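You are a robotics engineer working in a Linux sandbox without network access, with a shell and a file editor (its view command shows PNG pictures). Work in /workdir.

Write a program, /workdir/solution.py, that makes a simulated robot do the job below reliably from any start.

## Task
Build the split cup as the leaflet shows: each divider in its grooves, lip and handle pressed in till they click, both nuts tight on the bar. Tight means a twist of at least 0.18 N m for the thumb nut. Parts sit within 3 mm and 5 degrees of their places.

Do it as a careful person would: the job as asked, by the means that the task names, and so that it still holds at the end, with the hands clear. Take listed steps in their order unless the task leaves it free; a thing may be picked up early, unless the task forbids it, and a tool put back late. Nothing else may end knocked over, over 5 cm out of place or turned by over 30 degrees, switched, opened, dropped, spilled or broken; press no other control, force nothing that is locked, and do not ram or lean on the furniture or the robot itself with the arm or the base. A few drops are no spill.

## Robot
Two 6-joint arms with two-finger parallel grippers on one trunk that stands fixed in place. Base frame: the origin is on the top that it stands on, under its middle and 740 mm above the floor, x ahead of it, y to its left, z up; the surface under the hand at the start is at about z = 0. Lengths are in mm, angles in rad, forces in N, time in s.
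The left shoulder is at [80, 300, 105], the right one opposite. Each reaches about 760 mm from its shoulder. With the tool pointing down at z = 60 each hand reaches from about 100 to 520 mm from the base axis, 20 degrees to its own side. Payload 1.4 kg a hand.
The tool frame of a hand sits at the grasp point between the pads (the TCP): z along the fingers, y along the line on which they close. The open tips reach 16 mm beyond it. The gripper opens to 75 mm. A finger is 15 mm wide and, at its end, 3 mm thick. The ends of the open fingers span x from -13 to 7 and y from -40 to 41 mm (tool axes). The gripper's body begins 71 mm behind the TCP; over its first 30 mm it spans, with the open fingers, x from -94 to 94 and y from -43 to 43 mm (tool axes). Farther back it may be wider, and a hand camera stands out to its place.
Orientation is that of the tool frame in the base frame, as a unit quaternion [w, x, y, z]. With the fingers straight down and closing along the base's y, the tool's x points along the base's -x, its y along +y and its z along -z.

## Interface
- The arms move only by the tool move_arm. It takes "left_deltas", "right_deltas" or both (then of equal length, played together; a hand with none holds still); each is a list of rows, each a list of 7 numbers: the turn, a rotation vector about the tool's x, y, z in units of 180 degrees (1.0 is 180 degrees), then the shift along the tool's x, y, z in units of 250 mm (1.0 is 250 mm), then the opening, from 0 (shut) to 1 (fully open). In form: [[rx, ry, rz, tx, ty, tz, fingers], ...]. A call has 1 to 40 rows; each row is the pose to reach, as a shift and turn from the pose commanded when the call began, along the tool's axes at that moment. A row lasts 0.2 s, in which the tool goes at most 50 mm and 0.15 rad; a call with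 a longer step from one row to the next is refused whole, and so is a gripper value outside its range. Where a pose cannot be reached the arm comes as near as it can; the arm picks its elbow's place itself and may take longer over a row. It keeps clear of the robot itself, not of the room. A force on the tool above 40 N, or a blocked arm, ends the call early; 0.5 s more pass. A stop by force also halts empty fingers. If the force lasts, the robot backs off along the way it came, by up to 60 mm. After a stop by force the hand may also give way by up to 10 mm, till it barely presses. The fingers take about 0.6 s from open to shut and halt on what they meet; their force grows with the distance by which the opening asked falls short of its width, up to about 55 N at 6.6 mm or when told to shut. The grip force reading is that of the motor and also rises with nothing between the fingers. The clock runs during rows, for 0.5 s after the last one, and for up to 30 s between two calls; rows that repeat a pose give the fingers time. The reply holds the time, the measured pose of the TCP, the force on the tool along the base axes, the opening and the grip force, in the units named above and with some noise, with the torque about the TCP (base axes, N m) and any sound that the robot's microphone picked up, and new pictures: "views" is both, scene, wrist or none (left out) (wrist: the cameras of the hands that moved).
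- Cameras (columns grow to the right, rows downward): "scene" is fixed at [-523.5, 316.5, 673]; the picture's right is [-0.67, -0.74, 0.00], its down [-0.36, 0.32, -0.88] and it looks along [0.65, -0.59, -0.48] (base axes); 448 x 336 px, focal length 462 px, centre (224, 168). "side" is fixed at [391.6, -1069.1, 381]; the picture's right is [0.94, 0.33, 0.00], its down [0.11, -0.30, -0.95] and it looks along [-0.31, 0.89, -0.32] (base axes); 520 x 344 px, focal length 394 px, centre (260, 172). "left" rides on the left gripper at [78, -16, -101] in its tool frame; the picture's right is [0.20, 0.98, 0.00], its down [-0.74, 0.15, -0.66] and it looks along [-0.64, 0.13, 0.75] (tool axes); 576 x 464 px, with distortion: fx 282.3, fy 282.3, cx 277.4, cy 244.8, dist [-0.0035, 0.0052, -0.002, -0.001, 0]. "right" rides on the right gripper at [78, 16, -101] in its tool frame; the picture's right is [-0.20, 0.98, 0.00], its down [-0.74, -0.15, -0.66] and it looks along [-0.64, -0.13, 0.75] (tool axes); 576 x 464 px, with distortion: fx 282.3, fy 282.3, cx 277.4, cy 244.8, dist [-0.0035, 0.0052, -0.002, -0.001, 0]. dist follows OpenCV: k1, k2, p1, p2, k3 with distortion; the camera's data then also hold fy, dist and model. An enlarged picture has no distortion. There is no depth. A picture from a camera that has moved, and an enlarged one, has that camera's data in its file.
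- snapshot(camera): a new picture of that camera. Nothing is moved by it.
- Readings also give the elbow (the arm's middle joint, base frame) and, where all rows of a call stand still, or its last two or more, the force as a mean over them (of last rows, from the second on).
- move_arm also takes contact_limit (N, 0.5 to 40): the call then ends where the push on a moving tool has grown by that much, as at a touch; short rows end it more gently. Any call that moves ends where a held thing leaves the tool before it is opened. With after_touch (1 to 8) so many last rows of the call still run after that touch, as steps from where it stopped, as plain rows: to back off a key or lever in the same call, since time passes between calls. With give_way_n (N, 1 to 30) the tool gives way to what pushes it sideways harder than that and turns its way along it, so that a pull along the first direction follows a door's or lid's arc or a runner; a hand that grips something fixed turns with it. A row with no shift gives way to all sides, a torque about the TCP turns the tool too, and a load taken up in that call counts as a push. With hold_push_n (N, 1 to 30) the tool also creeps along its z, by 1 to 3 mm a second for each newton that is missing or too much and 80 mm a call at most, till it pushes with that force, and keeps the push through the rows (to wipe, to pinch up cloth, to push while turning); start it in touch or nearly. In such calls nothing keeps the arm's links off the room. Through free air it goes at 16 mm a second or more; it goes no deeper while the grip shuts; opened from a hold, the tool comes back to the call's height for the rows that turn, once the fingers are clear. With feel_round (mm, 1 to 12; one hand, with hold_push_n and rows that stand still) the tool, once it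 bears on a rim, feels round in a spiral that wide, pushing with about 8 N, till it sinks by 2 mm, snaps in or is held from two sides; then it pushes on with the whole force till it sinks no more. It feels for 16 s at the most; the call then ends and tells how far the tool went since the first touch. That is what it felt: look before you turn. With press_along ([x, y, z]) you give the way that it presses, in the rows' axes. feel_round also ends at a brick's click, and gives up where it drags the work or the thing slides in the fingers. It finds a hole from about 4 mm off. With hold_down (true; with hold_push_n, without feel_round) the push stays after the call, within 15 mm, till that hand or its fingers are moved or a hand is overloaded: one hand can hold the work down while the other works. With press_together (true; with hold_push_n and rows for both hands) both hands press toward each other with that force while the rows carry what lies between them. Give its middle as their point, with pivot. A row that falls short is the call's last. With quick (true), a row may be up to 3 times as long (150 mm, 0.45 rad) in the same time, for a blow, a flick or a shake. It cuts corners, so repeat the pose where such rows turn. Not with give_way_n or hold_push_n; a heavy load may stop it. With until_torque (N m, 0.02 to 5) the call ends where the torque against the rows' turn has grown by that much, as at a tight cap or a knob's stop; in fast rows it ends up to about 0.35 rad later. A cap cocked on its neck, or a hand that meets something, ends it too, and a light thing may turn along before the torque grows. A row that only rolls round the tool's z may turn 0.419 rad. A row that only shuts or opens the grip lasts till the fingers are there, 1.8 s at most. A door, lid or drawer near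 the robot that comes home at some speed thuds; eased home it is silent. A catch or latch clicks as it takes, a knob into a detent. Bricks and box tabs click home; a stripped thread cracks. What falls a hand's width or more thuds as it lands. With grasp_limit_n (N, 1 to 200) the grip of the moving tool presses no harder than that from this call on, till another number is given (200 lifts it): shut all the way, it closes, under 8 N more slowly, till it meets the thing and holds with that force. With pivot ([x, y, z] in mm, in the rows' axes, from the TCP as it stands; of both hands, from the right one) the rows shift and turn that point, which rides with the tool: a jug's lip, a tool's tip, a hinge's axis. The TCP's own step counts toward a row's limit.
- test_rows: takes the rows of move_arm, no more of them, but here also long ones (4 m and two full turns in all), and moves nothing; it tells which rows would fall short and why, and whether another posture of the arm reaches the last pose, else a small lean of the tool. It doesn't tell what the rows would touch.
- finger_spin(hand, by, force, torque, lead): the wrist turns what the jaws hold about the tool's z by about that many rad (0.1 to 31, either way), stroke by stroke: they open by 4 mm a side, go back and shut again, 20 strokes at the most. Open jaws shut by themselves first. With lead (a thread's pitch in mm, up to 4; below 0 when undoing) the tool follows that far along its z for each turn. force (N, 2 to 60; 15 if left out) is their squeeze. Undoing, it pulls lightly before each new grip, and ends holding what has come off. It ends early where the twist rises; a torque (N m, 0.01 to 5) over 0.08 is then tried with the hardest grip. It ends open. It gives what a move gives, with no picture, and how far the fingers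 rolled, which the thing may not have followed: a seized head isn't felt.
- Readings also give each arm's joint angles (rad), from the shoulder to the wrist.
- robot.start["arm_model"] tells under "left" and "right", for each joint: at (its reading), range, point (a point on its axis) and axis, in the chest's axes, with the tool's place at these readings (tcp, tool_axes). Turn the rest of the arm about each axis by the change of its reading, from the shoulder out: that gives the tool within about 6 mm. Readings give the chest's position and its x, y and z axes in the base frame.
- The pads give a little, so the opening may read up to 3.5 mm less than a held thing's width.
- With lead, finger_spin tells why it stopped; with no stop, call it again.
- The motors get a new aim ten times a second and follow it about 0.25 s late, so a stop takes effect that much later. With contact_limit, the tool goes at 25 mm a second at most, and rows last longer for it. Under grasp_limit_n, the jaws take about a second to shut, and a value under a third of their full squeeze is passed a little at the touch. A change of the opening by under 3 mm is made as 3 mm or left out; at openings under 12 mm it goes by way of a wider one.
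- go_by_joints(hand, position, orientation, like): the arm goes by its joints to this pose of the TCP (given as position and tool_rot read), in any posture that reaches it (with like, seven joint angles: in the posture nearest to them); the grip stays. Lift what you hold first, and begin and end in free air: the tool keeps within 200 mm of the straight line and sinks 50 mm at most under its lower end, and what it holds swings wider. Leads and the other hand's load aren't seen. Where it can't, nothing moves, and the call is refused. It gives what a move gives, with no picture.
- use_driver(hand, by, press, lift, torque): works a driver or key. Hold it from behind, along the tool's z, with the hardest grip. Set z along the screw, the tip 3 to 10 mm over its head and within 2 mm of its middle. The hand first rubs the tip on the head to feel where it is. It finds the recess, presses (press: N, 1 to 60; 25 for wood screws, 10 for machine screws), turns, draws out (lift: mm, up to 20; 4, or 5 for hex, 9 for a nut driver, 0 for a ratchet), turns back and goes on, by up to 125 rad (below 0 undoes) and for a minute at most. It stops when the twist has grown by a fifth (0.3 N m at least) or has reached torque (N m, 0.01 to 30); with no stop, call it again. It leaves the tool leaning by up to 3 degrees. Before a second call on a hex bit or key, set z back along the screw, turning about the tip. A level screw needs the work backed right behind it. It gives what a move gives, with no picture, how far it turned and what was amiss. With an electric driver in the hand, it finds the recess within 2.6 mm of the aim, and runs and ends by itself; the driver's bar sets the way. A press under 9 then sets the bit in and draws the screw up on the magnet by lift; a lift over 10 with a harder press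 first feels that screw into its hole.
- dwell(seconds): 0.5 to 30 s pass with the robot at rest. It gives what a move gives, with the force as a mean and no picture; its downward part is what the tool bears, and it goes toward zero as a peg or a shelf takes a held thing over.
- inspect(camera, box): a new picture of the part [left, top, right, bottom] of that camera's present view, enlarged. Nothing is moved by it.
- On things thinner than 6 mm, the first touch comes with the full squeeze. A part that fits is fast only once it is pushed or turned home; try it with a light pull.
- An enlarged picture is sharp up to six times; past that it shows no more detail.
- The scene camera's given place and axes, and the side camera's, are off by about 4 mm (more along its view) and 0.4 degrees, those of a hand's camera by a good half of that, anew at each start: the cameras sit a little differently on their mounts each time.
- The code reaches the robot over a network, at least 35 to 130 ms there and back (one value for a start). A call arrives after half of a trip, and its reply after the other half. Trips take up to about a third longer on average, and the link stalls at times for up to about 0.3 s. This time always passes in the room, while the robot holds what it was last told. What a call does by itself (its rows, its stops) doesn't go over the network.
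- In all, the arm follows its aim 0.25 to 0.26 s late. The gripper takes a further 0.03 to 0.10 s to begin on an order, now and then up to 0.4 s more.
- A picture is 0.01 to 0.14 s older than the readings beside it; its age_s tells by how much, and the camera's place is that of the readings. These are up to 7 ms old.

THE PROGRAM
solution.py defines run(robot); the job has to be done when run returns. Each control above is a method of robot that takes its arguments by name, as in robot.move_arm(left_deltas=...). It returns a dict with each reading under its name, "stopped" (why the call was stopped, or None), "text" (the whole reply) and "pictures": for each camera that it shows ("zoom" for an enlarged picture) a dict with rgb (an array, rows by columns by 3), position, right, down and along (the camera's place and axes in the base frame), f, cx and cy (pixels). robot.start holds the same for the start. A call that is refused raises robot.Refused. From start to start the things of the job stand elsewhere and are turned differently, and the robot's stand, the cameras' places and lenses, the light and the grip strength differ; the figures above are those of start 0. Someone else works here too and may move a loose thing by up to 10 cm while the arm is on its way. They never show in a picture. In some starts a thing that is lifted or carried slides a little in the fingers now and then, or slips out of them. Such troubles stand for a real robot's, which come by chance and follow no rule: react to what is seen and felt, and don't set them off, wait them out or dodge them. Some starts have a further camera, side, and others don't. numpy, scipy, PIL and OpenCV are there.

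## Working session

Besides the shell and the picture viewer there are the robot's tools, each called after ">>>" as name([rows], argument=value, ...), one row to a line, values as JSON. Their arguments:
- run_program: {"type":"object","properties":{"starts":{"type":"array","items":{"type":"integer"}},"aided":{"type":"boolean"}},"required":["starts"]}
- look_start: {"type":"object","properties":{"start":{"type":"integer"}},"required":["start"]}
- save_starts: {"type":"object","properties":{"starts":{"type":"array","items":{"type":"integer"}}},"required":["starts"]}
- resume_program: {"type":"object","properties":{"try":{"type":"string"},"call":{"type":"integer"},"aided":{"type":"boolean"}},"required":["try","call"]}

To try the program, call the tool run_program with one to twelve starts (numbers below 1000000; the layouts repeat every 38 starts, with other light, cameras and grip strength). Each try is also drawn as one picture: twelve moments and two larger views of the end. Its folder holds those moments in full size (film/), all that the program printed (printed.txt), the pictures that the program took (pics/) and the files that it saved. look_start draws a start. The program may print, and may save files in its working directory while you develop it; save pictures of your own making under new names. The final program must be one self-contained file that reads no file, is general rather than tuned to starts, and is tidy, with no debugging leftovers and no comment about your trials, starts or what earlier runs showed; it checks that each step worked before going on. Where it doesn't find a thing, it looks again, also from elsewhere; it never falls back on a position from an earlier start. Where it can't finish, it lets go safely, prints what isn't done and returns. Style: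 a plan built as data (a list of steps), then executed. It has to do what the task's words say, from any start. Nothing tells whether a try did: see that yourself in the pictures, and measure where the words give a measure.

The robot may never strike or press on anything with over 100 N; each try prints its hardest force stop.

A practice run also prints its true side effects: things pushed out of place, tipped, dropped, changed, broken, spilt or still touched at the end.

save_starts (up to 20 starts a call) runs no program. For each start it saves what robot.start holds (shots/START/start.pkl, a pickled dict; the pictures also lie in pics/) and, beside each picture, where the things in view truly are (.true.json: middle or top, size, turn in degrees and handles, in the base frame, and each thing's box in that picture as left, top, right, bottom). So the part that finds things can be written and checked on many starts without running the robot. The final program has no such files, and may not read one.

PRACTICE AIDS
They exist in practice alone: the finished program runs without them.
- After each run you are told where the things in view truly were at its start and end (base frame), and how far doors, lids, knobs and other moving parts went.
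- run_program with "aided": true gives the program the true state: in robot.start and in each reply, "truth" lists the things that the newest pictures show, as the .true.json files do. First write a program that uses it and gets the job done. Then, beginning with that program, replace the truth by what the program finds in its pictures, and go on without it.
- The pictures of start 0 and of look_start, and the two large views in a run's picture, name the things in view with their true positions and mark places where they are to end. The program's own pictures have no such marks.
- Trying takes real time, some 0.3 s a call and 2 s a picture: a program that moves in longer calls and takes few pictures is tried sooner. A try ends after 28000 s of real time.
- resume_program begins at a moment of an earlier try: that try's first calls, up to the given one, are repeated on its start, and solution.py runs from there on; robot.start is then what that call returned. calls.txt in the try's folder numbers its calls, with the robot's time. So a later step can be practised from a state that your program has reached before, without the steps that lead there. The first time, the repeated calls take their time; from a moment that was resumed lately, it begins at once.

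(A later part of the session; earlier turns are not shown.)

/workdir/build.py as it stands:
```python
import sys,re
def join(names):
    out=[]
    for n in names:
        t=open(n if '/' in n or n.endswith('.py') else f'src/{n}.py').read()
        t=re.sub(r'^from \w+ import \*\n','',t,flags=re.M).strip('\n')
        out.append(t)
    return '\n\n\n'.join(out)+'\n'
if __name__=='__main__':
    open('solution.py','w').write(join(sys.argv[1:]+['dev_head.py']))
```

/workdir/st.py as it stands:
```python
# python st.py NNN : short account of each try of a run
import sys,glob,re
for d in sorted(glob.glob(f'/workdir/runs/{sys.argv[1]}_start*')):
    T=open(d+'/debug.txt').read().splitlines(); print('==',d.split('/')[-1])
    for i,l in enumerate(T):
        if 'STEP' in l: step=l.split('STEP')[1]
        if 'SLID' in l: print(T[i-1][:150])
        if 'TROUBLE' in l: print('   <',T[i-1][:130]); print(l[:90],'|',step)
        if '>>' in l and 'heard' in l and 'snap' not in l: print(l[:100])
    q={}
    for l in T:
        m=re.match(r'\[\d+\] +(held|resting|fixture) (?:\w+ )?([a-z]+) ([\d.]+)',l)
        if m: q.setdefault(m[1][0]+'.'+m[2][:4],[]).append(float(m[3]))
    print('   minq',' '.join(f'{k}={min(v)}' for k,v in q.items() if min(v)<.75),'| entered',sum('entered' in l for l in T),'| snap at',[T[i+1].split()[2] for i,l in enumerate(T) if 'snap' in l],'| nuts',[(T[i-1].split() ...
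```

>>> run_program(starts=[9,3], aided=true)

```text
start 9: the program ran to its end; ended at 683 s after 573 calls; force stops 0; side effects: none; picture: runs/032_start9/film.png
truly, at the start (base frame, mm): narrow divider middle [254.0, -425.0, 47.0], turned -90.0 degrees; medium divider middle [374.0, -425.0, 47.0], turned -90.0 degrees; wide divider middle [336.0, -425.0, 47.0], turned -90.0 degrees; medium divider middle [216.0, -425.0, 47.0], turned -90.0 degrees; narrow divider middle [294.0, -425.0, 47.0], turned -90.0 degrees; clamp bar middle [188.0, -69.0, 6.0], turned -94.0 degrees; thumb nut middle [203.0, -568.0, 8.0], turned -99.0 degrees; thumb nut middle [338.0, -518.0, 8.0], turned -68.0 degrees; cup handle middle [231.0, 50.0, 42.0], turned -90.0 degrees; pouring lip middle [301.0, 48.0, 39.0], turned -90.0 degrees; scraper middle [278.0, -630.0, 61.0], turned -89.0 degrees; beaker middle [253.0, -730.0, 45.0], turned -90.0 degrees; scraper middle [338.0, -630.0, 61.0], turned -90.0 degrees; paddle middle [363.0, -730.0, 83.0], turned -90.0 degrees; mixer stand middle [278.0, -910.0, 77.0], turned -90.0 degrees; leaflet middle [447.0, 690.0, 133.0], turned -90.0 degrees
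truly, at the end (base frame, mm): narrow divider middle [333.0, -199.0, 51.0], turned 90.0 degrees; medium divider middle [275.0, -200.0, 51.0], turned 90.0 degrees; wide divider middle [294.0, -199.0, 51.0], turned 90.0 degrees; medium divider middle [314.0, -199.0, 51.0], turned 90.0 degrees; narrow divider middle [257.0, -200.0, 51.0], turned 90.0 degrees; clamp bar middle [188.0, -69.0, 6.0], turned -94.0 degrees; thumb nut middle [203.0, -568.0, 8.0], turned -99.0 degrees; thumb nut middle [338.0, -518.0, 8.0], turned -68.0 degrees; cup handle middle [295.0, -110.0, 55.0], turned -91.0 degrees; pouring lip middle [294.0, -273.0, 71.0], turned -90.0 degrees; scraper middle [278.0, -630.0, 61.0], turned -89.0 degrees; scraper middle [338.0, -630.0, 61.0], turned -90.0 degrees; split cup middle [294.0, -196.0, 59.0], turned -90.0 degrees; beaker middle [253.0, -730.0, 45.0], turned -90.0 degrees; paddle middle [363.0, -730.0, 83.0], turned -90.0 degrees; spout middle [78.0, 450.0, 26.0], turned -90.0 degrees
Trying to click in the lip: the hand met something on its way down.
Trying to click in the handle: the hand met something on its way down.
The split cup is built.
cpu 56 calls 574 pictures 123

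start 3: the program ran to its end; ended at 694 s after 617 calls; force stops 0; side effects: none; picture: runs/032_start3/film.png
truly, at the start (base frame, mm): narrow divider middle [254.0, -425.0, 47.0], turned -90.0 degrees; medium divider middle [374.0, -425.0, 47.0], turned -90.0 degrees; wide divider middle [336.0, -425.0, 47.0], turned -90.0 degrees; medium divider middle [216.0, -425.0, 47.0], turned -90.0 degrees; narrow divider middle [294.0, -425.0, 47.0], turned -90.0 degrees; clamp bar middle [235.0, -59.0, 6.0], turned -97.0 degrees; thumb nut middle [147.0, -431.0, 8.0], turned -104.0 degrees; thumb nut middle [375.0, -551.0, 8.0], turned -73.0 degrees; cup handle middle [231.0, 50.0, 42.0], turned -90.0 degrees; pouring lip middle [301.0, 48.0, 39.0], turned -90.0 degrees; scraper middle [278.0, -630.0, 61.0], turned -90.0 degrees; scraper middle [338.0, -630.0, 61.0], turned -90.0 degrees; beaker middle [253.0, -730.0, 45.0], turned -90.0 degrees; flat stick middle [235.0, 505.0, 109.0], turned 180.0 degrees; paddle middle [363.0, -730.0, 83.0], turned -90.0 degrees; drip glass middle [218.0, 505.0, 50.0], turned -90.0 degrees
truly, at the end (base frame, mm): narrow divider middle [333.0, -200.0, 51.0], turned 90.0 degrees; medium divider middle [276.0, -199.0, 51.0], turned 90.0 degrees; wide divider middle [295.0, -199.0, 51.0], turned 90.0 degrees; medium divider middle [314.0, -199.0, 51.0], turned 90.0 degrees; narrow divider middle [257.0, -199.0, 51.0], turned 90.0 degrees; clamp bar middle [235.0, -59.0, 6.0], turned -97.0 degrees; thumb nut middle [147.0, -431.0, 8.0], turned -104.0 degrees; thumb nut middle [375.0, -551.0, 8.0], turned -73.0 degrees; cup handle middle [295.0, -110.0, 55.0], turned -90.0 degrees; pouring lip middle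 [295.0, -274.0, 71.0], turned -90.0 degrees; scraper middle [278.0, -630.0, 61.0], turned -90.0 degrees; scraper middle [338.0, -630.0, 61.0], turned -90.0 degrees; flat stick middle [235.0, 505.0, 109.0], turned 180.0 degrees; split cup middle [295.0, -196.0, 59.0], turned -90.0 degrees; drip glass middle [218.0, 505.0, 50.0], turned -90.0 degrees; beaker middle [253.0, -730.0, 45.0], turned -90.0 degrees
Trying to click in the lip: the hand met something on its way down.
Trying to click in the handle: the hand met something on its way down.
The split cup is built.
cpu 57 calls 618 pictures 131
```

```bash
cd /workdir && python build.py $(cat LIB) && python -c "import solution" && cp -r src src_bak_033 && df -h . | tail -1
```

```text
/dev/vda        252G  2.3G   79G   3% /
```

>>> run_program(starts=[380,381,382,383,384,385,386,387,388,390,391,392])

```text
start 380: the program ran to its end; ended at 1782 s after 1521 calls; force stops 0; side effects: none; picture: runs/033_start380/film.png
truly, at the start (base frame, mm): narrow divider middle [254.0, -425.0, 47.0], turned -90.0 degrees; medium divider middle [374.0, -425.0, 47.0], turned -90.0 degrees; wide divider middle [336.0, -425.0, 47.0], turned -90.0 degrees; medium divider middle [216.0, -425.0, 47.0], turned -90.0 degrees; narrow divider middle [294.0, -425.0, 47.0], turned -90.0 degrees; clamp bar middle [220.0, -52.0, 6.0], turned -98.0 degrees; thumb nut middle [132.0, -516.0, 8.0], turned -109.0 degrees; thumb nut middle [386.0, -560.0, 8.0], turned -121.0 degrees; cup handle middle [231.0, 50.0, 42.0], turned -90.0 degrees; pouring lip middle [301.0, 48.0, 39.0], turned -90.0 degrees; scraper middle [278.0, -630.0, 61.0], turned -90.0 degrees; scraper middle [338.0, -630.0, 61.0], turned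 -90.0 degrees; beaker middle [253.0, -730.0, 45.0], turned -90.0 degrees; flat stick middle [235.0, 505.0, 109.0], turned 180.0 degrees; drip glass middle [218.0, 505.0, 50.0], turned -90.0 degrees; paddle middle [363.0, -730.0, 83.0], turned -90.0 degrees
truly, at the end (base frame, mm): narrow divider middle [257.0, -201.0, 51.0], turned 90.0 degrees; medium divider middle [313.0, -201.0, 51.0], turned 90.0 degrees; wide divider middle [294.0, -201.0, 51.0], turned 90.0 degrees; medium divider middle [275.0, -200.0, 51.0], turned 90.0 degrees; narrow divider middle [333.0, -201.0, 51.0], turned 90.0 degrees; clamp bar middle [294.0, -201.0, 99.0], turned 90.0 degrees; thumb nut middle [363.0, -200.0, 112.0], turned 61.0 degrees; thumb nut middle [225.0, -199.0, 112.0], turned 42.0 degrees; cup handle middle [295.0, -110.0, 55.0], turned -90.0 degrees; pouring lip middle [294.0, -274.0, 71.0], turned -90.0 degrees; scraper middle [278.0, -630.0, 61.0], turned -90.0 degrees; flat stick middle [235.0, 505.0, 109.0], turned 180.0 degrees; scraper middle [338.0, -630.0, 61.0], turned -90.0 degrees; split cup middle [295.0, -196.0, 59.0], turned -90.0 degrees; drip glass middle [218.0, 505.0, 50.0], turned -90.0 degrees; beaker middle [253.0, -730.0, 45.0], turned -90.0 degrees
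Trying to lay the bar over the studs: the bar doesn't go in.
The split cup is built.
cpu 108 calls 1522 pictures 279

start 381: the program ran to its end; ended at 1329 s after 1027 calls; force stops 0; side effects: none; picture: runs/033_start381/film.png
truly, at the start (base frame, mm): narrow divider middle [254.0, -425.0, 47.0], turned -90.0 degrees; medium divider middle [374.0, -425.0, 47.0], turned -90.0 degrees; wide divider middle [336.0, -425.0, 47.0], turned -90.0 degrees; medium divider middle [216.0, -425.0, 47.0], turned -90.0 degrees; narrow divider middle [294.0, -425.0, 47.0], turned -90.0 degrees; clamp bar middle [273.0, -68.0, 6.0], turned -98.0 degrees; thumb nut middle [230.0, -545.0, 8.0], turned -63.0 degrees; thumb nut middle [159.0, -443.0, 8.0], turned -104.0 degrees; cup handle middle [231.0, 50.0, 42.0], turned -90.0 degrees; pouring lip middle [301.0, 48.0, 39.0], turned -90.0 degrees; scraper middle [278.0, -630.0, 61.0], turned -90.0 degrees; scraper middle [338.0, -630.0, 61.0], turned -90.0 degrees; beaker middle [253.0, -730.0, 45.0], turned -90.0 degrees; flat stick middle [235.0, 505.0, 109.0], turned 180.0 degrees; drip glass middle [218.0, 505.0, 50.0], turned -90.0 degrees; paddle middle [363.0, -730.0, 83.0], turned -90.0 degrees
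truly, at the end (base frame, mm): narrow divider middle [332.0, -200.0, 51.0], turned 90.0 degrees; medium divider middle [276.0, -199.0, 51.0], turned 90.0 degrees; wide divider middle [295.0, -200.0, 51.0], turned 90.0 degrees; medium divider middle [313.0, -200.0, 51.0], turned 90.0 degrees; narrow divider middle [257.0, -199.0, 51.0], turned 90.0 degrees; clamp bar middle [295.0, -200.0, 99.0], turned -90.0 degrees; thumb nut middle [226.0, -200.0, 112.0], turned 39.0 degrees; thumb nut middle [364.0, -200.0, 112.0], turned 90.0 degrees; cup handle middle [295.0, -110.0, 55.0], turned -90.0 degrees; pouring lip middle [294.0, -274.0, 71.0], turned -90.0 degrees; scraper middle [278.0, -630.0, 61.0], turned -90.0 degrees; scraper middle [338.0, -630.0, 61.0], turned -90.0 degrees; flat stick middle [235.0, 505.0, 109.0], turned 180.0 degrees; split cup middle [295.0, -196.0, 59.0], turned -90.0 degrees; drip glass middle [218.0, 505.0, 50.0], turned -90.0 degrees; spout cap middle [153.0, 435.0, 11.0], turned -90.0 degrees
The split cup is built.
cpu 79 calls 1028 pictures 185

start 382: the program ran to its end; ended at 1369 s after 1053 calls; force stops 0; side effects: none; picture: runs/033_start382/film.png
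truly, at the start (base frame, mm): narrow divider middle [254.0, -425.0, 47.0], turned -90.0 degrees; medium divider middle [374.0, -425.0, 47.0], turned -90.0 degrees; wide divider middle [336.0, -425.0, 47.0], turned -90.0 degrees; medium divider middle [216.0, -425.0, 47.0], turned -90.0 degrees; narrow divider middle [294.0, -425.0, 47.0], turned -90.0 degrees; clamp bar middle [184.0, -57.0, 6.0], turned -100.0 degrees; thumb nut middle [186.0, -512.0, 8.0], turned -70.0 degrees; thumb nut middle [361.0, -524.0, 8.0], turned -94.0 degrees; cup handle middle [231.0, 50.0, 42.0], turned -90.0 degrees; pouring lip middle [301.0, 48.0, 39.0], turned -90.0 degrees; scraper middle [278.0, -630.0, 61.0], turned -90.0 degrees; beaker middle [253.0, -730.0, 45.0], turned -90.0 degrees; scraper middle [338.0, -630.0, 61.0], turned -90.0 degrees; paddle middle [363.0, -730.0, 83.0], turned -90.0 degrees; flat stick middle [235.0, 505.0, 109.0], turned 180.0 degrees; drip glass middle [218.0, 505.0, 50.0], turned -90.0 degrees
truly, at the end (base frame, mm): narrow divider middle [332.0, -200.0, 51.0], turned 90.0 degrees; medium divider middle [276.0, -200.0, 51.0], turned 90.0 degrees; wide divider middle [294.0, -200.0, 51.0], turned 90.0 degrees; medium divider middle [313.0, -201.0, 51.0], turned 90.0 degrees; narrow divider middle [257.0, -199.0, 51.0], turned 90.0 degrees; clamp bar middle [294.0, -199.0, 99.0], turned -90.0 degrees; thumb nut middle [363.0, -201.0, 112.0], turned 94.0 degrees; thumb nut middle [225.0, -200.0, 112.0], turned 78.0 degrees; cup handle middle [295.0, -111.0, 55.0], turned -90.0 degrees; pouring lip middle [294.0, -274.0, 71.0], turned -90.0 degrees; scraper middle [278.0, -630.0, 61.0], turned -90.0 degrees; scraper middle [338.0, -630.0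, 61.0], turned -90.0 degrees; flat stick middle [235.0, 505.0, 109.0], turned 180.0 degrees; split cup middle [294.0, -196.0, 59.0], turned -90.0 degrees; drip glass middle [218.0, 505.0, 50.0], turned -90.0 degrees; spout cap middle [153.0, 435.0, 11.0], turned -90.0 degrees
The split cup is built.
cpu 82 calls 1054 pictures 181

start 383: the program ran to its end; ended at 1399 s after 1066 calls; force stops 0; side effects: none; picture: runs/033_start383/film.png
truly, at the start (base frame, mm): narrow divider middle [254.0, -425.0, 47.0], turned -90.0 degrees; medium divider middle [374.0, -425.0, 47.0], turned -90.0 degrees; wide divider middle [336.0, -425.0, 47.0], turned -90.0 degrees; medium divider middle [216.0, -425.0, 47.0], turned -90.0 degrees; narrow divider middle [294.0, -425.0, 47.0], turned -90.0 degrees; clamp bar middle [235.0, -59.0, 6.0], turned -97.0 degrees; thumb nut middle [147.0, -431.0, 8.0], turned -104.0 degrees; thumb nut middle [375.0, -551.0, 8.0], turned -73.0 degrees; cup handle middle [231.0, 50.0, 42.0], turned -90.0 degrees; pouring lip middle [301.0, 48.0, 39.0], turned -90.0 degrees; scraper middle [278.0, -630.0, 61.0], turned -90.0 degrees; scraper middle [338.0, -630.0, 61.0], turned -90.0 degrees; beaker middle [253.0, -730.0, 45.0], turned -90.0 degrees; flat stick middle [235.0, 505.0, 109.0], turned 180.0 degrees; paddle middle [363.0, -730.0, 83.0], turned -90.0 degrees; drip glass middle [218.0, 505.0, 50.0], turned -90.0 degrees
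truly, at the end (base frame, mm): narrow divider middle [332.0, -201.0, 51.0], turned 90.0 degrees; medium divider middle [275.0, -199.0, 51.0], turned 90.0 degrees; wide divider middle [294.0, -200.0, 51.0], turned 90.0 degrees; medium divider middle [313.0, -200.0, 51.0], turned 90.0 degrees; narrow divider middle [256.0, -199.0, 51.0], turned 90.0 degrees; clamp bar middle [295.0, -199.0, 99.0], turned 90.0 degrees; thumb nut middle [363.0, -200.0, 112.0], turned 94.0 degrees; thumb nut middle [225.0, -199.0, 112.0], turned 76.0 degrees; cup handle middle [295.0, -110.0, 55.0], turned -91.0 degrees; pouring lip middle [294.0, -274.0, 71.0], turned -91.0 degrees; scraper middle [278.0, -630.0, 61.0], turned -90.0 degrees; scraper middle [338.0, -630.0, 61.0], turned -90.0 degrees; flat stick middle [235.0, 505.0, 109.0], turned 180.0 degrees; split cup middle [294.0, -196.0, 59.0], turned -90.0 degrees; drip glass middle [218.0, 505.0, 50.0], turned -90.0 degrees; beaker middle [253.0, -730.0, 45.0], turned -90.0 degrees
The split cup is built.
cpu 84 calls 1067 pictures 187

start 384: the program ran to its end; ended at 1418 s after 1120 calls; force stops 0; side effects: none; picture: runs/033_start384/film.png
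truly, at the start (base frame, mm): narrow divider middle [254.0, -425.0, 47.0], turned -90.0 degrees; medium divider middle [374.0, -425.0, 47.0], turned -90.0 degrees; wide divider middle [336.0, -425.0, 47.0], turned -90.0 degrees; medium divider middle [216.0, -425.0, 47.0], turned -90.0 degrees; narrow divider middle [294.0, -425.0, 47.0], turned -90.0 degrees; clamp bar middle [226.0, -36.0, 6.0], turned -107.0 degrees; thumb nut middle [165.0, -425.0, 8.0], turned -82.0 degrees; thumb nut middle [158.0, -521.0, 8.0], turned -109.0 degrees; cup handle middle [231.0, 50.0, 42.0], turned -90.0 degrees; pouring lip middle [301.0, 48.0, 39.0], turned -90.0 degrees; scraper middle [278.0, -630.0, 61.0], turned -90.0 degrees; beaker middle [253.0, -730.0, 45.0], turned -90.0 degrees; scraper middle [338.0, -630.0, 61.0], turned -90.0 degrees; paddle middle [363.0, -730.0, 83.0], turned -90.0 degrees; flat stick middle [235.0, 505.0, 109.0], turned 180.0 degrees; drip glass middle [218.0, 505.0, 50.0], turned -90.0 degrees
truly, at the end (base frame, mm): narrow divider middle [332.0, -202.0, 51.0], turned 90.0 degrees; medium divider middle [275.0, -200.0, 51.0], turned 90.0 degrees; wide divider middle [294.0, -200.0, 51.0], turned 90.0 degrees; medium divider middle [313.0, -200.0, 51.0], turned 90.0 degrees; narrow divider middle [256.0, -200.0, 51.0], turned 90.0 degrees; clamp bar middle [294.0, -201.0, 99.0], turned 90.0 degrees; thumb nut middle [364.0, -200.0, 112.0], turned 123.0 degrees; thumb nut middle [226.0, -200.0, 112.0], turned 73.0 degrees; cup handle middle [295.0, -111.0, 55.0], turned -91.0 degrees; pouring lip middle [294.0, -274.0, 71.0], turned -90.0 degrees; scraper middle [278.0, -630.0, 61.0], turned -90.0 degrees; scraper middle [338.0, -630.0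, 61.0], turned -90.0 degrees; flat stick middle [235.0, 505.0, 109.0], turned 180.0 degrees; split cup middle [295.0, -196.0, 59.0], turned -90.0 degrees; drip glass middle [218.0, 505.0, 50.0], turned -90.0 degrees; spout cap middle [153.0, 435.0, 11.0], turned -90.0 degrees
The split cup is built.
cpu 85 calls 1121 pictures 189

start 385: the program ran to its end; ended at 1323 s after 1052 calls; force stops 0; side effects: none; picture: runs/033_start385/film.png
truly, at the start (base frame, mm): narrow divider middle [254.0, -425.0, 47.0], turned -90.0 degrees; medium divider middle [374.0, -425.0, 47.0], turned -90.0 degrees; wide divider middle [336.0, -425.0, 47.0], turned -90.0 degrees; medium divider middle [216.0, -425.0, 47.0], turned -90.0 degrees; narrow divider middle [294.0, -425.0, 47.0], turned -90.0 degrees; clamp bar middle [353.0, -47.0, 6.0], turned -87.0 degrees; thumb nut middle [338.0, -548.0, 8.0], turned -55.0 degrees; thumb nut middle [220.0, -518.0, 8.0], turned -123.0 degrees; cup handle middle [231.0, 50.0, 42.0], turned -90.0 degrees; pouring lip middle [301.0, 48.0, 39.0], turned -90.0 degrees; scraper middle [278.0, -630.0, 61.0], turned -90.0 degrees; scraper middle [338.0, -630.0, 61.0], turned -90.0 degrees; beaker middle [253.0, -730.0, 45.0], turned -90.0 degrees; flat stick middle [235.0, 505.0, 109.0], turned 180.0 degrees; paddle middle [363.0, -730.0, 83.0], turned -90.0 degrees; drip glass middle [218.0, 505.0, 50.0], turned -90.0 degrees
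truly, at the end (base frame, mm): narrow divider middle [333.0, -201.0, 51.0], turned 90.0 degrees; medium divider middle [276.0, -200.0, 51.0], turned 90.0 degrees; wide divider middle [295.0, -200.0, 51.0], turned 90.0 degrees; medium divider middle [314.0, -201.0, 51.0], turned 90.0 degrees; narrow divider middle [257.0, -200.0, 51.0], turned 90.0 degrees; clamp bar middle [295.0, -200.0, 99.0], turned -91.0 degrees; thumb nut middle [226.0, -200.0, 112.0], turned 72.0 degrees; thumb nut middle [364.0, -201.0, 112.0], turned 65.0 degrees; cup handle middle [295.0, -111.0, 55.0], turned -90.0 degrees; pouring lip middle [295.0, -274.0, 71.0], turned -90.0 degrees; scraper middle [278.0, -630.0, 61.0], turned -90.0 degrees; scraper middle [338.0, -630.0, 61.0], turned -90.0 degrees; flat stick middle [235.0, 505.0, 109.0], turned 180.0 degrees; split cup middle [295.0, -197.0, 59.0], turned -90.0 degrees; drip glass middle [218.0, 505.0, 50.0], turned -90.0 degrees; beaker middle [253.0, -730.0, 45.0], turned -90.0 degrees
The split cup is built.
cpu 82 calls 1053 pictures 193

start 386: the program ran to its end; ended at 1419 s after 1083 calls; force stops 0; side effects: none; picture: runs/033_start386/film.png
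truly, at the start (base frame, mm): narrow divider middle [254.0, -425.0, 47.0], turned -90.0 degrees; medium divider middle [374.0, -425.0, 47.0], turned -90.0 degrees; wide divider middle [336.0, -425.0, 47.0], turned -90.0 degrees; medium divider middle [216.0, -425.0, 47.0], turned -90.0 degrees; narrow divider middle [294.0, -425.0, 47.0], turned -90.0 degrees; clamp bar middle [275.0, -71.0, 6.0], turned -92.0 degrees; thumb nut middle [165.0, -425.0, 8.0], turned -87.0 degrees; thumb nut middle [144.0, -501.0, 8.0], turned -67.0 degrees; cup handle middle [231.0, 50.0, 42.0], turned -90.0 degrees; pouring lip middle [301.0, 48.0, 39.0], turned -90.0 degrees; scraper middle [278.0, -630.0, 61.0], turned -90.0 degrees; beaker middle [253.0, -730.0, 45.0], turned -90.0 degrees; scraper middle [338.0, -630.0, 61.0], turned -90.0 degrees; paddle middle [363.0, -730.0, 83.0], turned -90.0 degrees; flat stick middle [235.0, 505.0, 109.0], turned 180.0 degrees; mixer stand middle [278.0, -910.0, 77.0], turned -90.0 degrees
truly, at the end (base frame, mm): narrow divider middle [333.0, -201.0, 51.0], turned 90.0 degrees; medium divider middle [275.0, -200.0, 51.0], turned 90.0 degrees; wide divider middle [294.0, -200.0, 51.0], turned 90.0 degrees; medium divider middle [313.0, -200.0, 51.0], turned 90.0 degrees; narrow divider middle [256.0, -200.0, 51.0], turned 90.0 degrees; clamp bar middle [294.0, -200.0, 99.0], turned -91.0 degrees; thumb nut middle [363.0, -201.0, 112.0], turned 125.0 degrees; thumb nut middle [225.0, -200.0, 112.0], turned 133.0 degrees; cup handle middle [295.0, -111.0, 55.0], turned -90.0 degrees; pouring lip middle [294.0, -274.0, 71.0], turned -90.0 degrees; scraper middle [278.0, -630.0, 61.0], turned -90.0 degrees; scraper middle [338.0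, -630.0, 61.0], turned -90.0 degrees; flat stick middle [235.0, 505.0, 109.0], turned 180.0 degrees; split cup middle [294.0, -196.0, 59.0], turned -90.0 degrees; beaker middle [253.0, -730.0, 45.0], turned -90.0 degrees; paddle middle [363.0, -730.0, 83.0], turned -90.0 degrees
The split cup is built.
cpu 82 calls 1084 pictures 187

start 387: the program ran to its end; ended at 1419 s after 1126 calls; force stops 0; side effects: none; picture: runs/033_start387/film.png
truly, at the start (base frame, mm): narrow divider middle [254.0, -425.0, 47.0], turned -90.0 degrees; medium divider middle [374.0, -425.0, 47.0], turned -90.0 degrees; wide divider middle [336.0, -425.0, 47.0], turned -90.0 degrees; medium divider middle [216.0, -425.0, 47.0], turned -90.0 degrees; narrow divider middle [294.0, -425.0, 47.0], turned -90.0 degrees; clamp bar middle [322.0, -67.0, 6.0], turned -78.0 degrees; thumb nut middle [127.0, -483.0, 8.0], turned -55.0 degrees; thumb nut middle [247.0, -521.0, 8.0], turned -101.0 degrees; cup handle middle [231.0, 50.0, 42.0], turned -90.0 degrees; pouring lip middle [301.0, 48.0, 39.0], turned -90.0 degrees; scraper middle [278.0, -630.0, 61.0], turned -90.0 degrees; beaker middle [253.0, -730.0, 45.0], turned -90.0 degrees; scraper middle [338.0, -630.0, 61.0], turned -90.0 degrees; paddle middle [363.0, -730.0, 83.0], turned -90.0 degrees; flat stick middle [235.0, 505.0, 109.0], turned 180.0 degrees; drip glass middle [218.0, 505.0, 50.0], turned -90.0 degrees
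truly, at the end (base frame, mm): narrow divider middle [333.0, -200.0, 51.0], turned 90.0 degrees; medium divider middle [276.0, -199.0, 51.0], turned 90.0 degrees; wide divider middle [295.0, -200.0, 51.0], turned 90.0 degrees; medium divider middle [314.0, -200.0, 51.0], turned 90.0 degrees; narrow divider middle [257.0, -199.0, 51.0], turned 90.0 degrees; clamp bar middle [294.0, -199.0, 99.0], turned -91.0 degrees; thumb nut middle [225.0, -199.0, 112.0], turned 134.0 degrees; thumb nut middle [363.0, -201.0, 112.0], turned 3.0 degrees; cup handle middle [295.0, -110.0, 55.0], turned -91.0 degrees; pouring lip middle [294.0, -274.0, 71.0], turned -90.0 degrees; scraper middle [278.0, -630.0, 61.0], turned -90.0 degrees; scraper middle [338.0, -630.0, 61.0], turned -90.0 degrees; flat stick middle [235.0, 505.0, 109.0], turned 180.0 degrees; split cup middle [294.0, -196.0, 59.0], turned -90.0 degrees; drip glass middle [218.0, 505.0, 50.0], turned -90.0 degrees; spout cap middle [153.0, 435.0, 11.0], turned -90.0 degrees
The split cup is built.
cpu 83 calls 1127 pictures 195

start 388: the program ran to its end; ended at 1376 s after 1061 calls; force stops 0; side effects: none; picture: runs/033_start388/film.png
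truly, at the start (base frame, mm): narrow divider middle [254.0, -425.0, 47.0], turned -90.0 degrees; medium divider middle [374.0, -425.0, 47.0], turned -90.0 degrees; wide divider middle [336.0, -425.0, 47.0], turned -90.0 degrees; medium divider middle [216.0, -425.0, 47.0], turned -90.0 degrees; narrow divider middle [294.0, -425.0, 47.0], turned -90.0 degrees; clamp bar middle [318.0, -79.0, 6.0], turned -90.0 degrees; thumb nut middle [172.0, -569.0, 8.0], turned -95.0 degrees; thumb nut middle [305.0, -540.0, 8.0], turned -114.0 degrees; cup handle middle [231.0, 50.0, 42.0], turned -90.0 degrees; pouring lip middle [301.0, 48.0, 39.0], turned -90.0 degrees; scraper middle [278.0, -630.0, 61.0], turned -90.0 degrees; beaker middle [253.0, -730.0, 45.0], turned -90.0 degrees; scraper middle [338.0, -630.0, 61.0], turned -90.0 degrees; paddle middle [363.0, -730.0, 83.0], turned -90.0 degrees; flat stick middle [235.0, 505.0, 109.0], turned 180.0 degrees; drip glass middle [218.0, 505.0, 50.0], turned -90.0 degrees
truly, at the end (base frame, mm): narrow divider middle [333.0, -200.0, 51.0], turned 90.0 degrees; medium divider middle [276.0, -200.0, 51.0], turned 90.0 degrees; wide divider middle [295.0, -200.0, 51.0], turned 90.0 degrees; medium divider middle [314.0, -200.0, 51.0], turned 90.0 degrees; narrow divider middle [257.0, -200.0, 51.0], turned 90.0 degrees; clamp bar middle [295.0, -200.0, 99.0], turned -91.0 degrees; thumb nut middle [226.0, -199.0, 112.0], turned 18.0 degrees; cup handle middle [295.0, -111.0, 55.0], turned -90.0 degrees; pouring lip middle [294.0, -274.0, 71.0], turned -90.0 degrees; scraper middle [278.0, -630.0, 61.0], turned -90.0 degrees; scraper middle [338.0, -630.0, 61.0], turned -90.0 degrees; flat stick middle [235.0, 505.0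, 109.0], turned 180.0 degrees; split cup middle [295.0, -196.0, 59.0], turned -90.0 degrees; drip glass middle [218.0, 505.0, 50.0], turned -90.0 degrees; beaker middle [253.0, -730.0, 45.0], turned -90.0 degrees; paddle middle [363.0, -730.0, 83.0], turned -90.0 degrees
The split cup is built.
cpu 81 calls 1062 pictures 185

start 390: the program ran to its end; ended at 1349 s after 1031 calls; force stops 0; side effects: none; picture: runs/033_start390/film.png
truly, at the start (base frame, mm): narrow divider middle [254.0, -425.0, 47.0], turned -90.0 degrees; medium divider middle [374.0, -425.0, 47.0], turned -90.0 degrees; wide divider middle [336.0, -425.0, 47.0], turned -90.0 degrees; medium divider middle [216.0, -425.0, 47.0], turned -90.0 degrees; narrow divider middle [294.0, -425.0, 47.0], turned -90.0 degrees; clamp bar middle [276.0, -54.0, 6.0], turned -114.0 degrees; thumb nut middle [131.0, -538.0, 8.0], turned -62.0 degrees; thumb nut middle [356.0, -547.0, 8.0], turned -58.0 degrees; cup handle middle [231.0, 50.0, 42.0], turned -90.0 degrees; pouring lip middle [301.0, 48.0, 39.0], turned -90.0 degrees; scraper middle [278.0, -630.0, 61.0], turned -90.0 degrees; beaker middle [253.0, -730.0, 45.0], turned -90.0 degrees; scraper middle [338.0, -630.0, 61.0], turned -90.0 degrees; paddle middle [363.0, -730.0, 83.0], turned -90.0 degrees; flat stick middle [235.0, 505.0, 109.0], turned 180.0 degrees; drip glass middle [218.0, 505.0, 50.0], turned -90.0 degrees
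truly, at the end (base frame, mm): narrow divider middle [333.0, -200.0, 51.0], turned 90.0 degrees; medium divider middle [275.0, -200.0, 51.0], turned 90.0 degrees; wide divider middle [294.0, -200.0, 51.0], turned 90.0 degrees; medium divider middle [313.0, -201.0, 51.0], turned 90.0 degrees; narrow divider middle [257.0, -199.0, 51.0], turned 90.0 degrees; clamp bar middle [295.0, -199.0, 99.0], turned 89.0 degrees; thumb nut middle [364.0, -201.0, 112.0], turned 124.0 degrees; thumb nut middle [226.0, -200.0, 112.0], turned 73.0 degrees; cup handle middle [295.0, -111.0, 55.0], turned -90.0 degrees; pouring lip middle [294.0, -274.0, 71.0], turned -90.0 degrees; scraper middle [278.0, -630.0, 61.0], turned -90.0 degrees; scraper middle [338.0, -630.0, 61.0], turned -90.0 degrees; flat stick middle [235.0, 505.0, 109.0], turned 180.0 degrees; split cup middle [295.0, -196.0, 59.0], turned -90.0 degrees; drip glass middle [218.0, 505.0, 50.0], turned -90.0 degrees; beaker middle [253.0, -730.0, 45.0], turned -90.0 degrees
The split cup is built.
cpu 81 calls 1032 pictures 185

start 391: the program ran to its end; ended at 1391 s after 1100 calls; force stops 0; side effects: none; picture: runs/033_start391/film.png
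truly, at the start (base frame, mm): narrow divider middle [254.0, -425.0, 47.0], turned -90.0 degrees; medium divider middle [374.0, -425.0, 47.0], turned -90.0 degrees; wide divider middle [336.0, -425.0, 47.0], turned -90.0 degrees; medium divider middle [216.0, -425.0, 47.0], turned -90.0 degrees; narrow divider middle [294.0, -425.0, 47.0], turned -90.0 degrees; clamp bar middle [305.0, -37.0, 6.0], turned -87.0 degrees; thumb nut middle [129.0, -546.0, 8.0], turned -86.0 degrees; thumb nut middle [232.0, -565.0, 8.0], turned -85.0 degrees; cup handle middle [231.0, 50.0, 42.0], turned -90.0 degrees; pouring lip middle [301.0, 48.0, 39.0], turned -90.0 degrees; scraper middle [278.0, -630.0, 61.0], turned -90.0 degrees; beaker middle [253.0, -730.0, 45.0], turned -90.0 degrees; scraper middle [338.0, -630.0, 61.0], turned -90.0 degrees; paddle middle [363.0, -730.0, 83.0], turned -90.0 degrees; flat stick middle [235.0, 505.0, 109.0], turned 180.0 degrees; drip glass middle [218.0, 505.0, 50.0], turned -90.0 degrees
truly, at the end (base frame, mm): narrow divider middle [333.0, -200.0, 51.0], turned 90.0 degrees; medium divider middle [276.0, -199.0, 51.0], turned 90.0 degrees; wide divider middle [295.0, -200.0, 51.0], turned 90.0 degrees; medium divider middle [314.0, -200.0, 51.0], turned 90.0 degrees; narrow divider middle [257.0, -200.0, 51.0], turned 90.0 degrees; clamp bar middle [296.0, -199.0, 99.0], turned -91.0 degrees; thumb nut middle [226.0, -199.0, 112.0], turned 106.0 degrees; thumb nut middle [364.0, -201.0, 112.0], turned -176.0 degrees; cup handle middle [295.0, -111.0, 55.0], turned -91.0 degrees; pouring lip middle [294.0, -274.0, 71.0], turned -91.0 degrees; scraper middle [278.0, -630.0, 61.0], turned -90.0 degrees; scraper middle [338.0,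 -630.0, 61.0], turned -90.0 degrees; flat stick middle [235.0, 505.0, 109.0], turned 180.0 degrees; split cup middle [295.0, -196.0, 59.0], turned -90.0 degrees; drip glass middle [218.0, 505.0, 50.0], turned -90.0 degrees; spout cap middle [153.0, 435.0, 11.0], turned -90.0 degrees
The split cup is built.
cpu 83 calls 1101 pictures 193

start 392: the program ran to its end; ended at 1432 s after 1119 calls; force stops 0; side effects: none; picture: runs/033_start392/film.png
truly, at the start (base frame, mm): narrow divider middle [254.0, -425.0, 47.0], turned -90.0 degrees; medium divider middle [374.0, -425.0, 47.0], turned -90.0 degrees; wide divider middle [336.0, -425.0, 47.0], turned -90.0 degrees; medium divider middle [216.0, -425.0, 47.0], turned -90.0 degrees; narrow divider middle [294.0, -425.0, 47.0], turned -90.0 degrees; clamp bar middle [255.0, -57.0, 6.0], turned -109.0 degrees; thumb nut middle [140.0, -538.0, 8.0], turned -128.0 degrees; thumb nut middle [240.0, -567.0, 8.0], turned -106.0 degrees; cup handle middle [231.0, 50.0, 42.0], turned -90.0 degrees; pouring lip middle [301.0, 48.0, 39.0], turned -90.0 degrees; scraper middle [278.0, -630.0, 61.0], turned -90.0 degrees; beaker middle [253.0, -730.0, 45.0], turned -90.0 degrees; scraper middle [338.0, -630.0, 61.0], turned -90.0 degrees; paddle middle [363.0, -730.0, 83.0], turned -90.0 degrees; flat stick middle [235.0, 505.0, 109.0], turned 180.0 degrees; drip glass middle [218.0, 505.0, 50.0], turned -90.0 degrees
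truly, at the end (base frame, mm): narrow divider middle [332.0, -201.0, 51.0], turned 90.0 degrees; medium divider middle [275.0, -200.0, 51.0], turned 90.0 degrees; wide divider middle [294.0, -201.0, 51.0], turned 90.0 degrees; medium divider middle [313.0, -201.0, 51.0], turned 90.0 degrees; narrow divider middle [256.0, -199.0, 51.0], turned 90.0 degrees; clamp bar middle [294.0, -200.0, 99.0], turned 90.0 degrees; thumb nut middle [225.0, -200.0, 112.0], turned 72.0 degrees; thumb nut middle [363.0, -201.0, 112.0], turned 151.0 degrees; cup handle middle [295.0, -111.0, 55.0], turned -90.0 degrees; pouring lip middle [294.0, -274.0, 71.0], turned -90.0 degrees; scraper middle [278.0, -630.0, 61.0], turned -90.0 degrees; scraper middle [338.0, -630.0, 61.0], turned -90.0 degrees; flat stick middle [235.0, 505.0, 109.0], turned 180.0 degrees; split cup middle [294.0, -196.0, 59.0], turned -90.0 degrees; drip glass middle [218.0, 505.0, 50.0], turned -90.0 degrees; beaker middle [253.0, -730.0, 45.0], turned -90.0 degrees
The split cup is built.
cpu 84 calls 1120 pictures 195
```

```bash
cd /workdir && python st.py 033 | cut -c1-190
```

```text
== 033_start380
   < [879]   entered [-1.65  4.17 15.92] [1.27 0.38 0.02] [-0.1 -0.1  5.3]
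[879] TROUBLE the bar doesn't go in |  lay the bar over the studs 0
[1308]   held nut 0.92 [-0.16  1.61  0.21 -0.53  0.41 -0.  ] slid 0.92 [ 0.02  2.32 -0.89 -0.57  0.19 -0.21]
   minq f.cup=0.7 | entered 21 | snap at ['14', '14'] | nuts [('10', '-0.88'), ('10', '0.1')] twist 0.59
== 033_start381
[517]   held bar 0.73 [-0.56 -0.26 -0.35 -0.13  0.14 -0.21] slid 0.84 [-0.1  -0.76 -4.46  3.91 -0.   -0.02]
   minq h.bar=0.73 | entered 10 | snap at ['14', '19'] | nuts [('10', '-0.37'), ('10', '-0.13')] twist 0.61
== 033_start382
[469]   held handle 0.48 [ 0.29  0.18  0.14 -0.   -1.88 -0.01] slid 0.85 [ 0.55  0.5  -6.37 -0.62 -1.48 -0.06]
   minq r.divi=0.74 f.cup=0.74 h.hand=0.48 | entered 10 | snap at ['19', '19'] | nuts [('10', '-1.02'), ('10', '-0.16')] twist 0.55
== 033_start383
[490]   held handle 0.44 [ 0.1  -0.26 -0.32  0.09 -1.64 -0.1 ] slid 0.88 [ 0.07 -0.42 -6.95 -1.42 -0.67 -0.15]
[555]   held bar 0.62 [ 0.07 -0.   -0.31 -0.14  0.45  0.08] slid 0.94 [ 0.36  1.35 -5.33  3.5  -0.63  0.08]
[860]   held nut 0.86 [-0.29 -1.02 -2.42 -0.19  0.21 -0.01] slid 0.89 [-0.    0.32 -3.94  0.96  0.03 -0.24]
   minq h.hand=0.44 h.bar=0.62 | entered 10 | snap at ['19', '14'] | nuts [('10', '-0.62'), ('10', '0.22')] twist 0.57
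== 033_start384
   minq  | entered 10 | snap at ['19', '19'] | nuts [('10', '-0.84'), ('10', '-0.14')] twist 0.56
== 033_start385
[509]   held handle 0.78 [ 0.19 -0.64 -1.59  0.26 -1.84 -0.08] slid 0.9 [ 0.36  0.72 -4.17 -0.75 -1.13 -0.08]
[591]   held bar 0.81 [-0.34 -0.1  -0.35  0.44 -0.15  0.08] slid 0.93 [-0.16 -0.27 -1.41 -0.78 -0.11 -0.14]
   minq  | entered 10 | snap at ['14', '14'] | nuts [('10', '-0.19'), ('10', '-0.11')] twist 0.51
== 033_start386
   minq f.rack=0.74 r.divi=0.69 f.cup=0.7 r.hand=0.74 | entered 10 | snap at ['14', '19'] | nuts [('10', '-0.93'), ('10', '-0.19')] twist 0.55
== 033_start387
[203]   held medium divider 0.94 [ 0.21 -1.74 -0.01 -0.16 -0.23  0.02] slid 0.94 [ 0.17 -1.97  0.27 -0.21 -0.23 -0.03]
   minq  | entered 10 | snap at ['19', '14'] | nuts [('10', '-0.94'), ('10', '-0.19')] twist 0.56
== 033_start388
   minq  | entered 10 | snap at ['19', 'cup'] | nuts [('10', '-0.6'), ('10', '-0.06')] twist 0.55
== 033_start390
   minq r.divi=0.74 f.cup=0.7 | entered 10 | snap at ['19', '14'] | nuts [('10', '-0.78'), ('10', '-0.3')] twist 0.56
== 033_start391
   minq  | entered 10 | snap at ['19', '19'] | nuts [('10', '-0.23'), ('10', '-0.05')] twist 0.57
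== 033_start392
   minq  | entered 10 | snap at ['19', '19'] | nuts [('10', '-0.82'), ('10', '0.02')] twist 0.59
```

```bash
cd /workdir && sed -n '/STEP lay the bar/,/STEP screw/p' runs/033_start380/debug.txt | grep -v "settle" | cut -c1-165 | awk 'NR<26 || /entered|STEP|SEATED|down|pressed/' ; echo; sed -n '/STEP click in the handle/,/STEP lay/p' runs/033_start388/debug.txt | tail -12 | cut -c1-140; grep NUT runs/033_start388/debug.txt | cut -c1-80 | sed -n '10,11p;21,22p'
```

```text
[583] STEP lay the bar over the studs 0
[583]   holds [5.55 6.27 6.37 6.57 7.11] tips [ 0.  58.   1.5] lean 0.0 heading 171.58
[597]   resting bar 0.84 [-3.87  2.31 -0.66  0.7  -0.03  0.22]
[612]   grip 21.4 [-1.03 -3.42  2.13 -0.56  0.01 -0.07]
[613]   held bar 0.78 [ 1.22 -0.38  0.21 -0.38  0.25  0.31] slid 0.8 [ 0.11 -2.28  6.28 -3.5  -0.49 -0.02]
[613]   way out 6.23 [0. 0. 7.]
[623]   held bar 0.94 [ 0.82 -0.08 -0.39 -0.12 -3.53  0.36] slid 0.91 [-0.27 -0.35  0.93 -0.57  0.92  0.26]
[623]   fixture cup 0.87 [ 0.62 -0.88 -0.55  0.12 -0.08 -0.18]
[634]   held bar 0.92 [ 0.72 -0.02 -0.39 -0.06 -3.47  0.28] slid 0.92 [ 0.64  0.77 -0.33 -0.64 -3.18  0.17]
[634]   fixture cup 0.9 [-0.34  0.85  0.22 -0.08 -0.12  0.26]
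[634]   lined up 1.55 [ 0.51  1.44 28.25] [ 1.74  0.43 -0.16]
[645]   held bar 0.92 [ 0.63  0.19 -0.32 -0.05 -3.4   0.23] slid 0.92 [ 0.59  0.56 -0.34 -0.4  -3.19  0.16]
[645]   fixture cup 0.93 [-0.72 -0.42 -0.22 -0.05  0.19 -0.17]
[645]   lined up 2.22 [-1.03  1.89 23.16] [0.67 0.04 0.12]
[655]   held bar 0.92 [ 0.57  0.09 -0.34 -0.05 -3.37  0.18] slid 0.94 [ 0.56 -1.36 -0.51  1.15 -3.23  0.19]
[655]   fixture cup 0.91 [ 0.63 -0.02  0.31  0.06 -0.08 -0.09]
[655]   lined up 0.79 [-0.56 -0.12 23.32] [ 0.47  0.02 -0.19]
[656]   entered [ 0.64 -2.84 16.38] [ 0.02  0.02 -0.28] [4.3 1.1 7.5]
[667]   held bar 0.93 [ 0.22 -0.43  0.61 -0.5  -3.12 -0.03] slid 0.94 [ 0.19 -1.75  0.93  0.17 -3.09  0.  ]
[667]   fixture cup 0.91 [-0.29  0.15 -0.13 -0.08  0.06 -0.01]
[667]   lined up 0.51 [-0.14 -0.52 28.1 ] [0.77 0.54 0.06]
[678]   held bar 0.92 [ 0.19 -0.36  0.67 -0.5  -3.1  -0.03] slid 0.94 [ 0.16 -1.76  0.92  0.31 -3.05 -0.  ]
[678]   fixture cup 0.92 [ 0.73 -0.12 -0.04  0.26 -0.09 -0.03]
[678]   lined up 1.47 [ 0.63 -2.26 22.84] [-0.25 -0.24  0.11]
[685]   held bar 0.94 [ 0.18 -0.86  0.64 -0.34 -3.13 -0.04] slid 0.94 [ 0.15 -1.6   0.87  0.12 -3.07 -0.01]
[696]   entered [ 0.78 -2.92 16.75] [0.13 0.21 0.04] [5.3 0.9 6.4]
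[724]   entered [ 0.33 -2.21 16.64] [0.43 0.19 0.1 ] [ 1.9 -0.9  4.7]
[767]   entered [ 0.17  0.46 16.37] [ 0.63  0.22 -0.24] [5.4 1.1 7.1]
[797]   entered [ 1.09  1.05 16.15] [ 0.92  0.21 -0.03] [4.6 0.5 6.2]
[813]   entered [-1.93  0.66 15.87] [0.82 0.37 0.01] [ 5.4 -0.3  7.2]
[852]   entered [-0.23 -1.46 16.5 ] [ 0.84  0.08 -0.07] [4.8 0.4 7.3]
[879]   entered [-1.65  4.17 15.92] [1.27 0.38 0.02] [-0.1 -0.1  5.3]
[881] STEP lay the bar over the studs 1
[921]   entered [ 0.64  1.87 15.77] [ 1.17 -0.24 -0.03] [3.9 1.6 8.1]
[950]   entered [ 0.33  0.33 16.35] [0.95 0.04 0.29] [4.5 1.1 6.5]
[967]   entered [-0.27  1.07 15.93] [ 1.35  0.23 -0.16] [2.7 1.5 6.9]
[1010]   entered [-0.3   2.17  8.34] [ 0.53 -0.08  0.03] [5.4 1.9 1.6]
[1011]   down [ 0.46  2.54 -2.56] [ 0.53 -0.09 -0.09] [2.  0.6 1.7]
[1012]   pressed 5 [ 0.32  4.47 -3.8 ] [ 1.1  -0.11 -0.  ] [3.5 0.2 4.6]
[1018]   SEATED bar [-0.41  1.26 -1.14] [1.03 0.01 0.14]
[1018] STEP screw the first nut tight 0

[490]   held handle 0.85 [-0.16  0.33 -0.3   0.11  0.39 -0.05] slid 0.87 [-0.13  0.5  -0.47  0.24  0.37 -0.02]
[490]   fixture cup 0.88 [ 0.09  0.52  0.16  0.04 -0.06  0.2 ]
[490]   lined up 0.38 [ 0.23 -0.31 28.83] [-0.34 -0.1  -0.01]
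[491]   entered [ 0.08  0.08 15.95] [-0.18 -0.42 -0.04] [3.5 1.3 3.5]
[493]   down [ 0.55 -0.3   1.03] [-0.34 -0.1  -0.01] [1.1 0.9 4.3]
[494]   pressed 9 [ 0.34 -0.68  0.13] [-0.09 -0.17 -0.09] [-1.7 -0.2  8.5]
[496]   pressed 14 [-0.25  0.08 -0.44] [-0.17  0.21  0.11] [-0.2 -0.3 13.6]
[497]   >> {'heard': 'snap'}
[502]   fixture cup 0.9 [ 0.19 -0.85  0.05 -0.12  0.1  -0.29]
[502]   resting handle 0.82 [-0.19  0.59  0.08 -0.04 -0.01  0.3 ]
[502]   SEATED handle [-0.19  0.59 -0.34] [-0.04 -0.01  0.3 ]
[502] STEP lay the bar over the studs 0
[801]   NUT 9 [-0.47  0.16 -0.35] [ 0.14 -0.24  4.52] None
[829]   NUT 10 [-0.13  0.33 -0.6 ] [ -0.21   0.02 -11.69] None
[1040]   NUT 9 [0.21 0.03 0.07] [0.26 0.04 2.29] None
[1057]   NUT 10 [ 0.23  0.09 -0.06] [  0.07   0.11 -14.1 ] None
```

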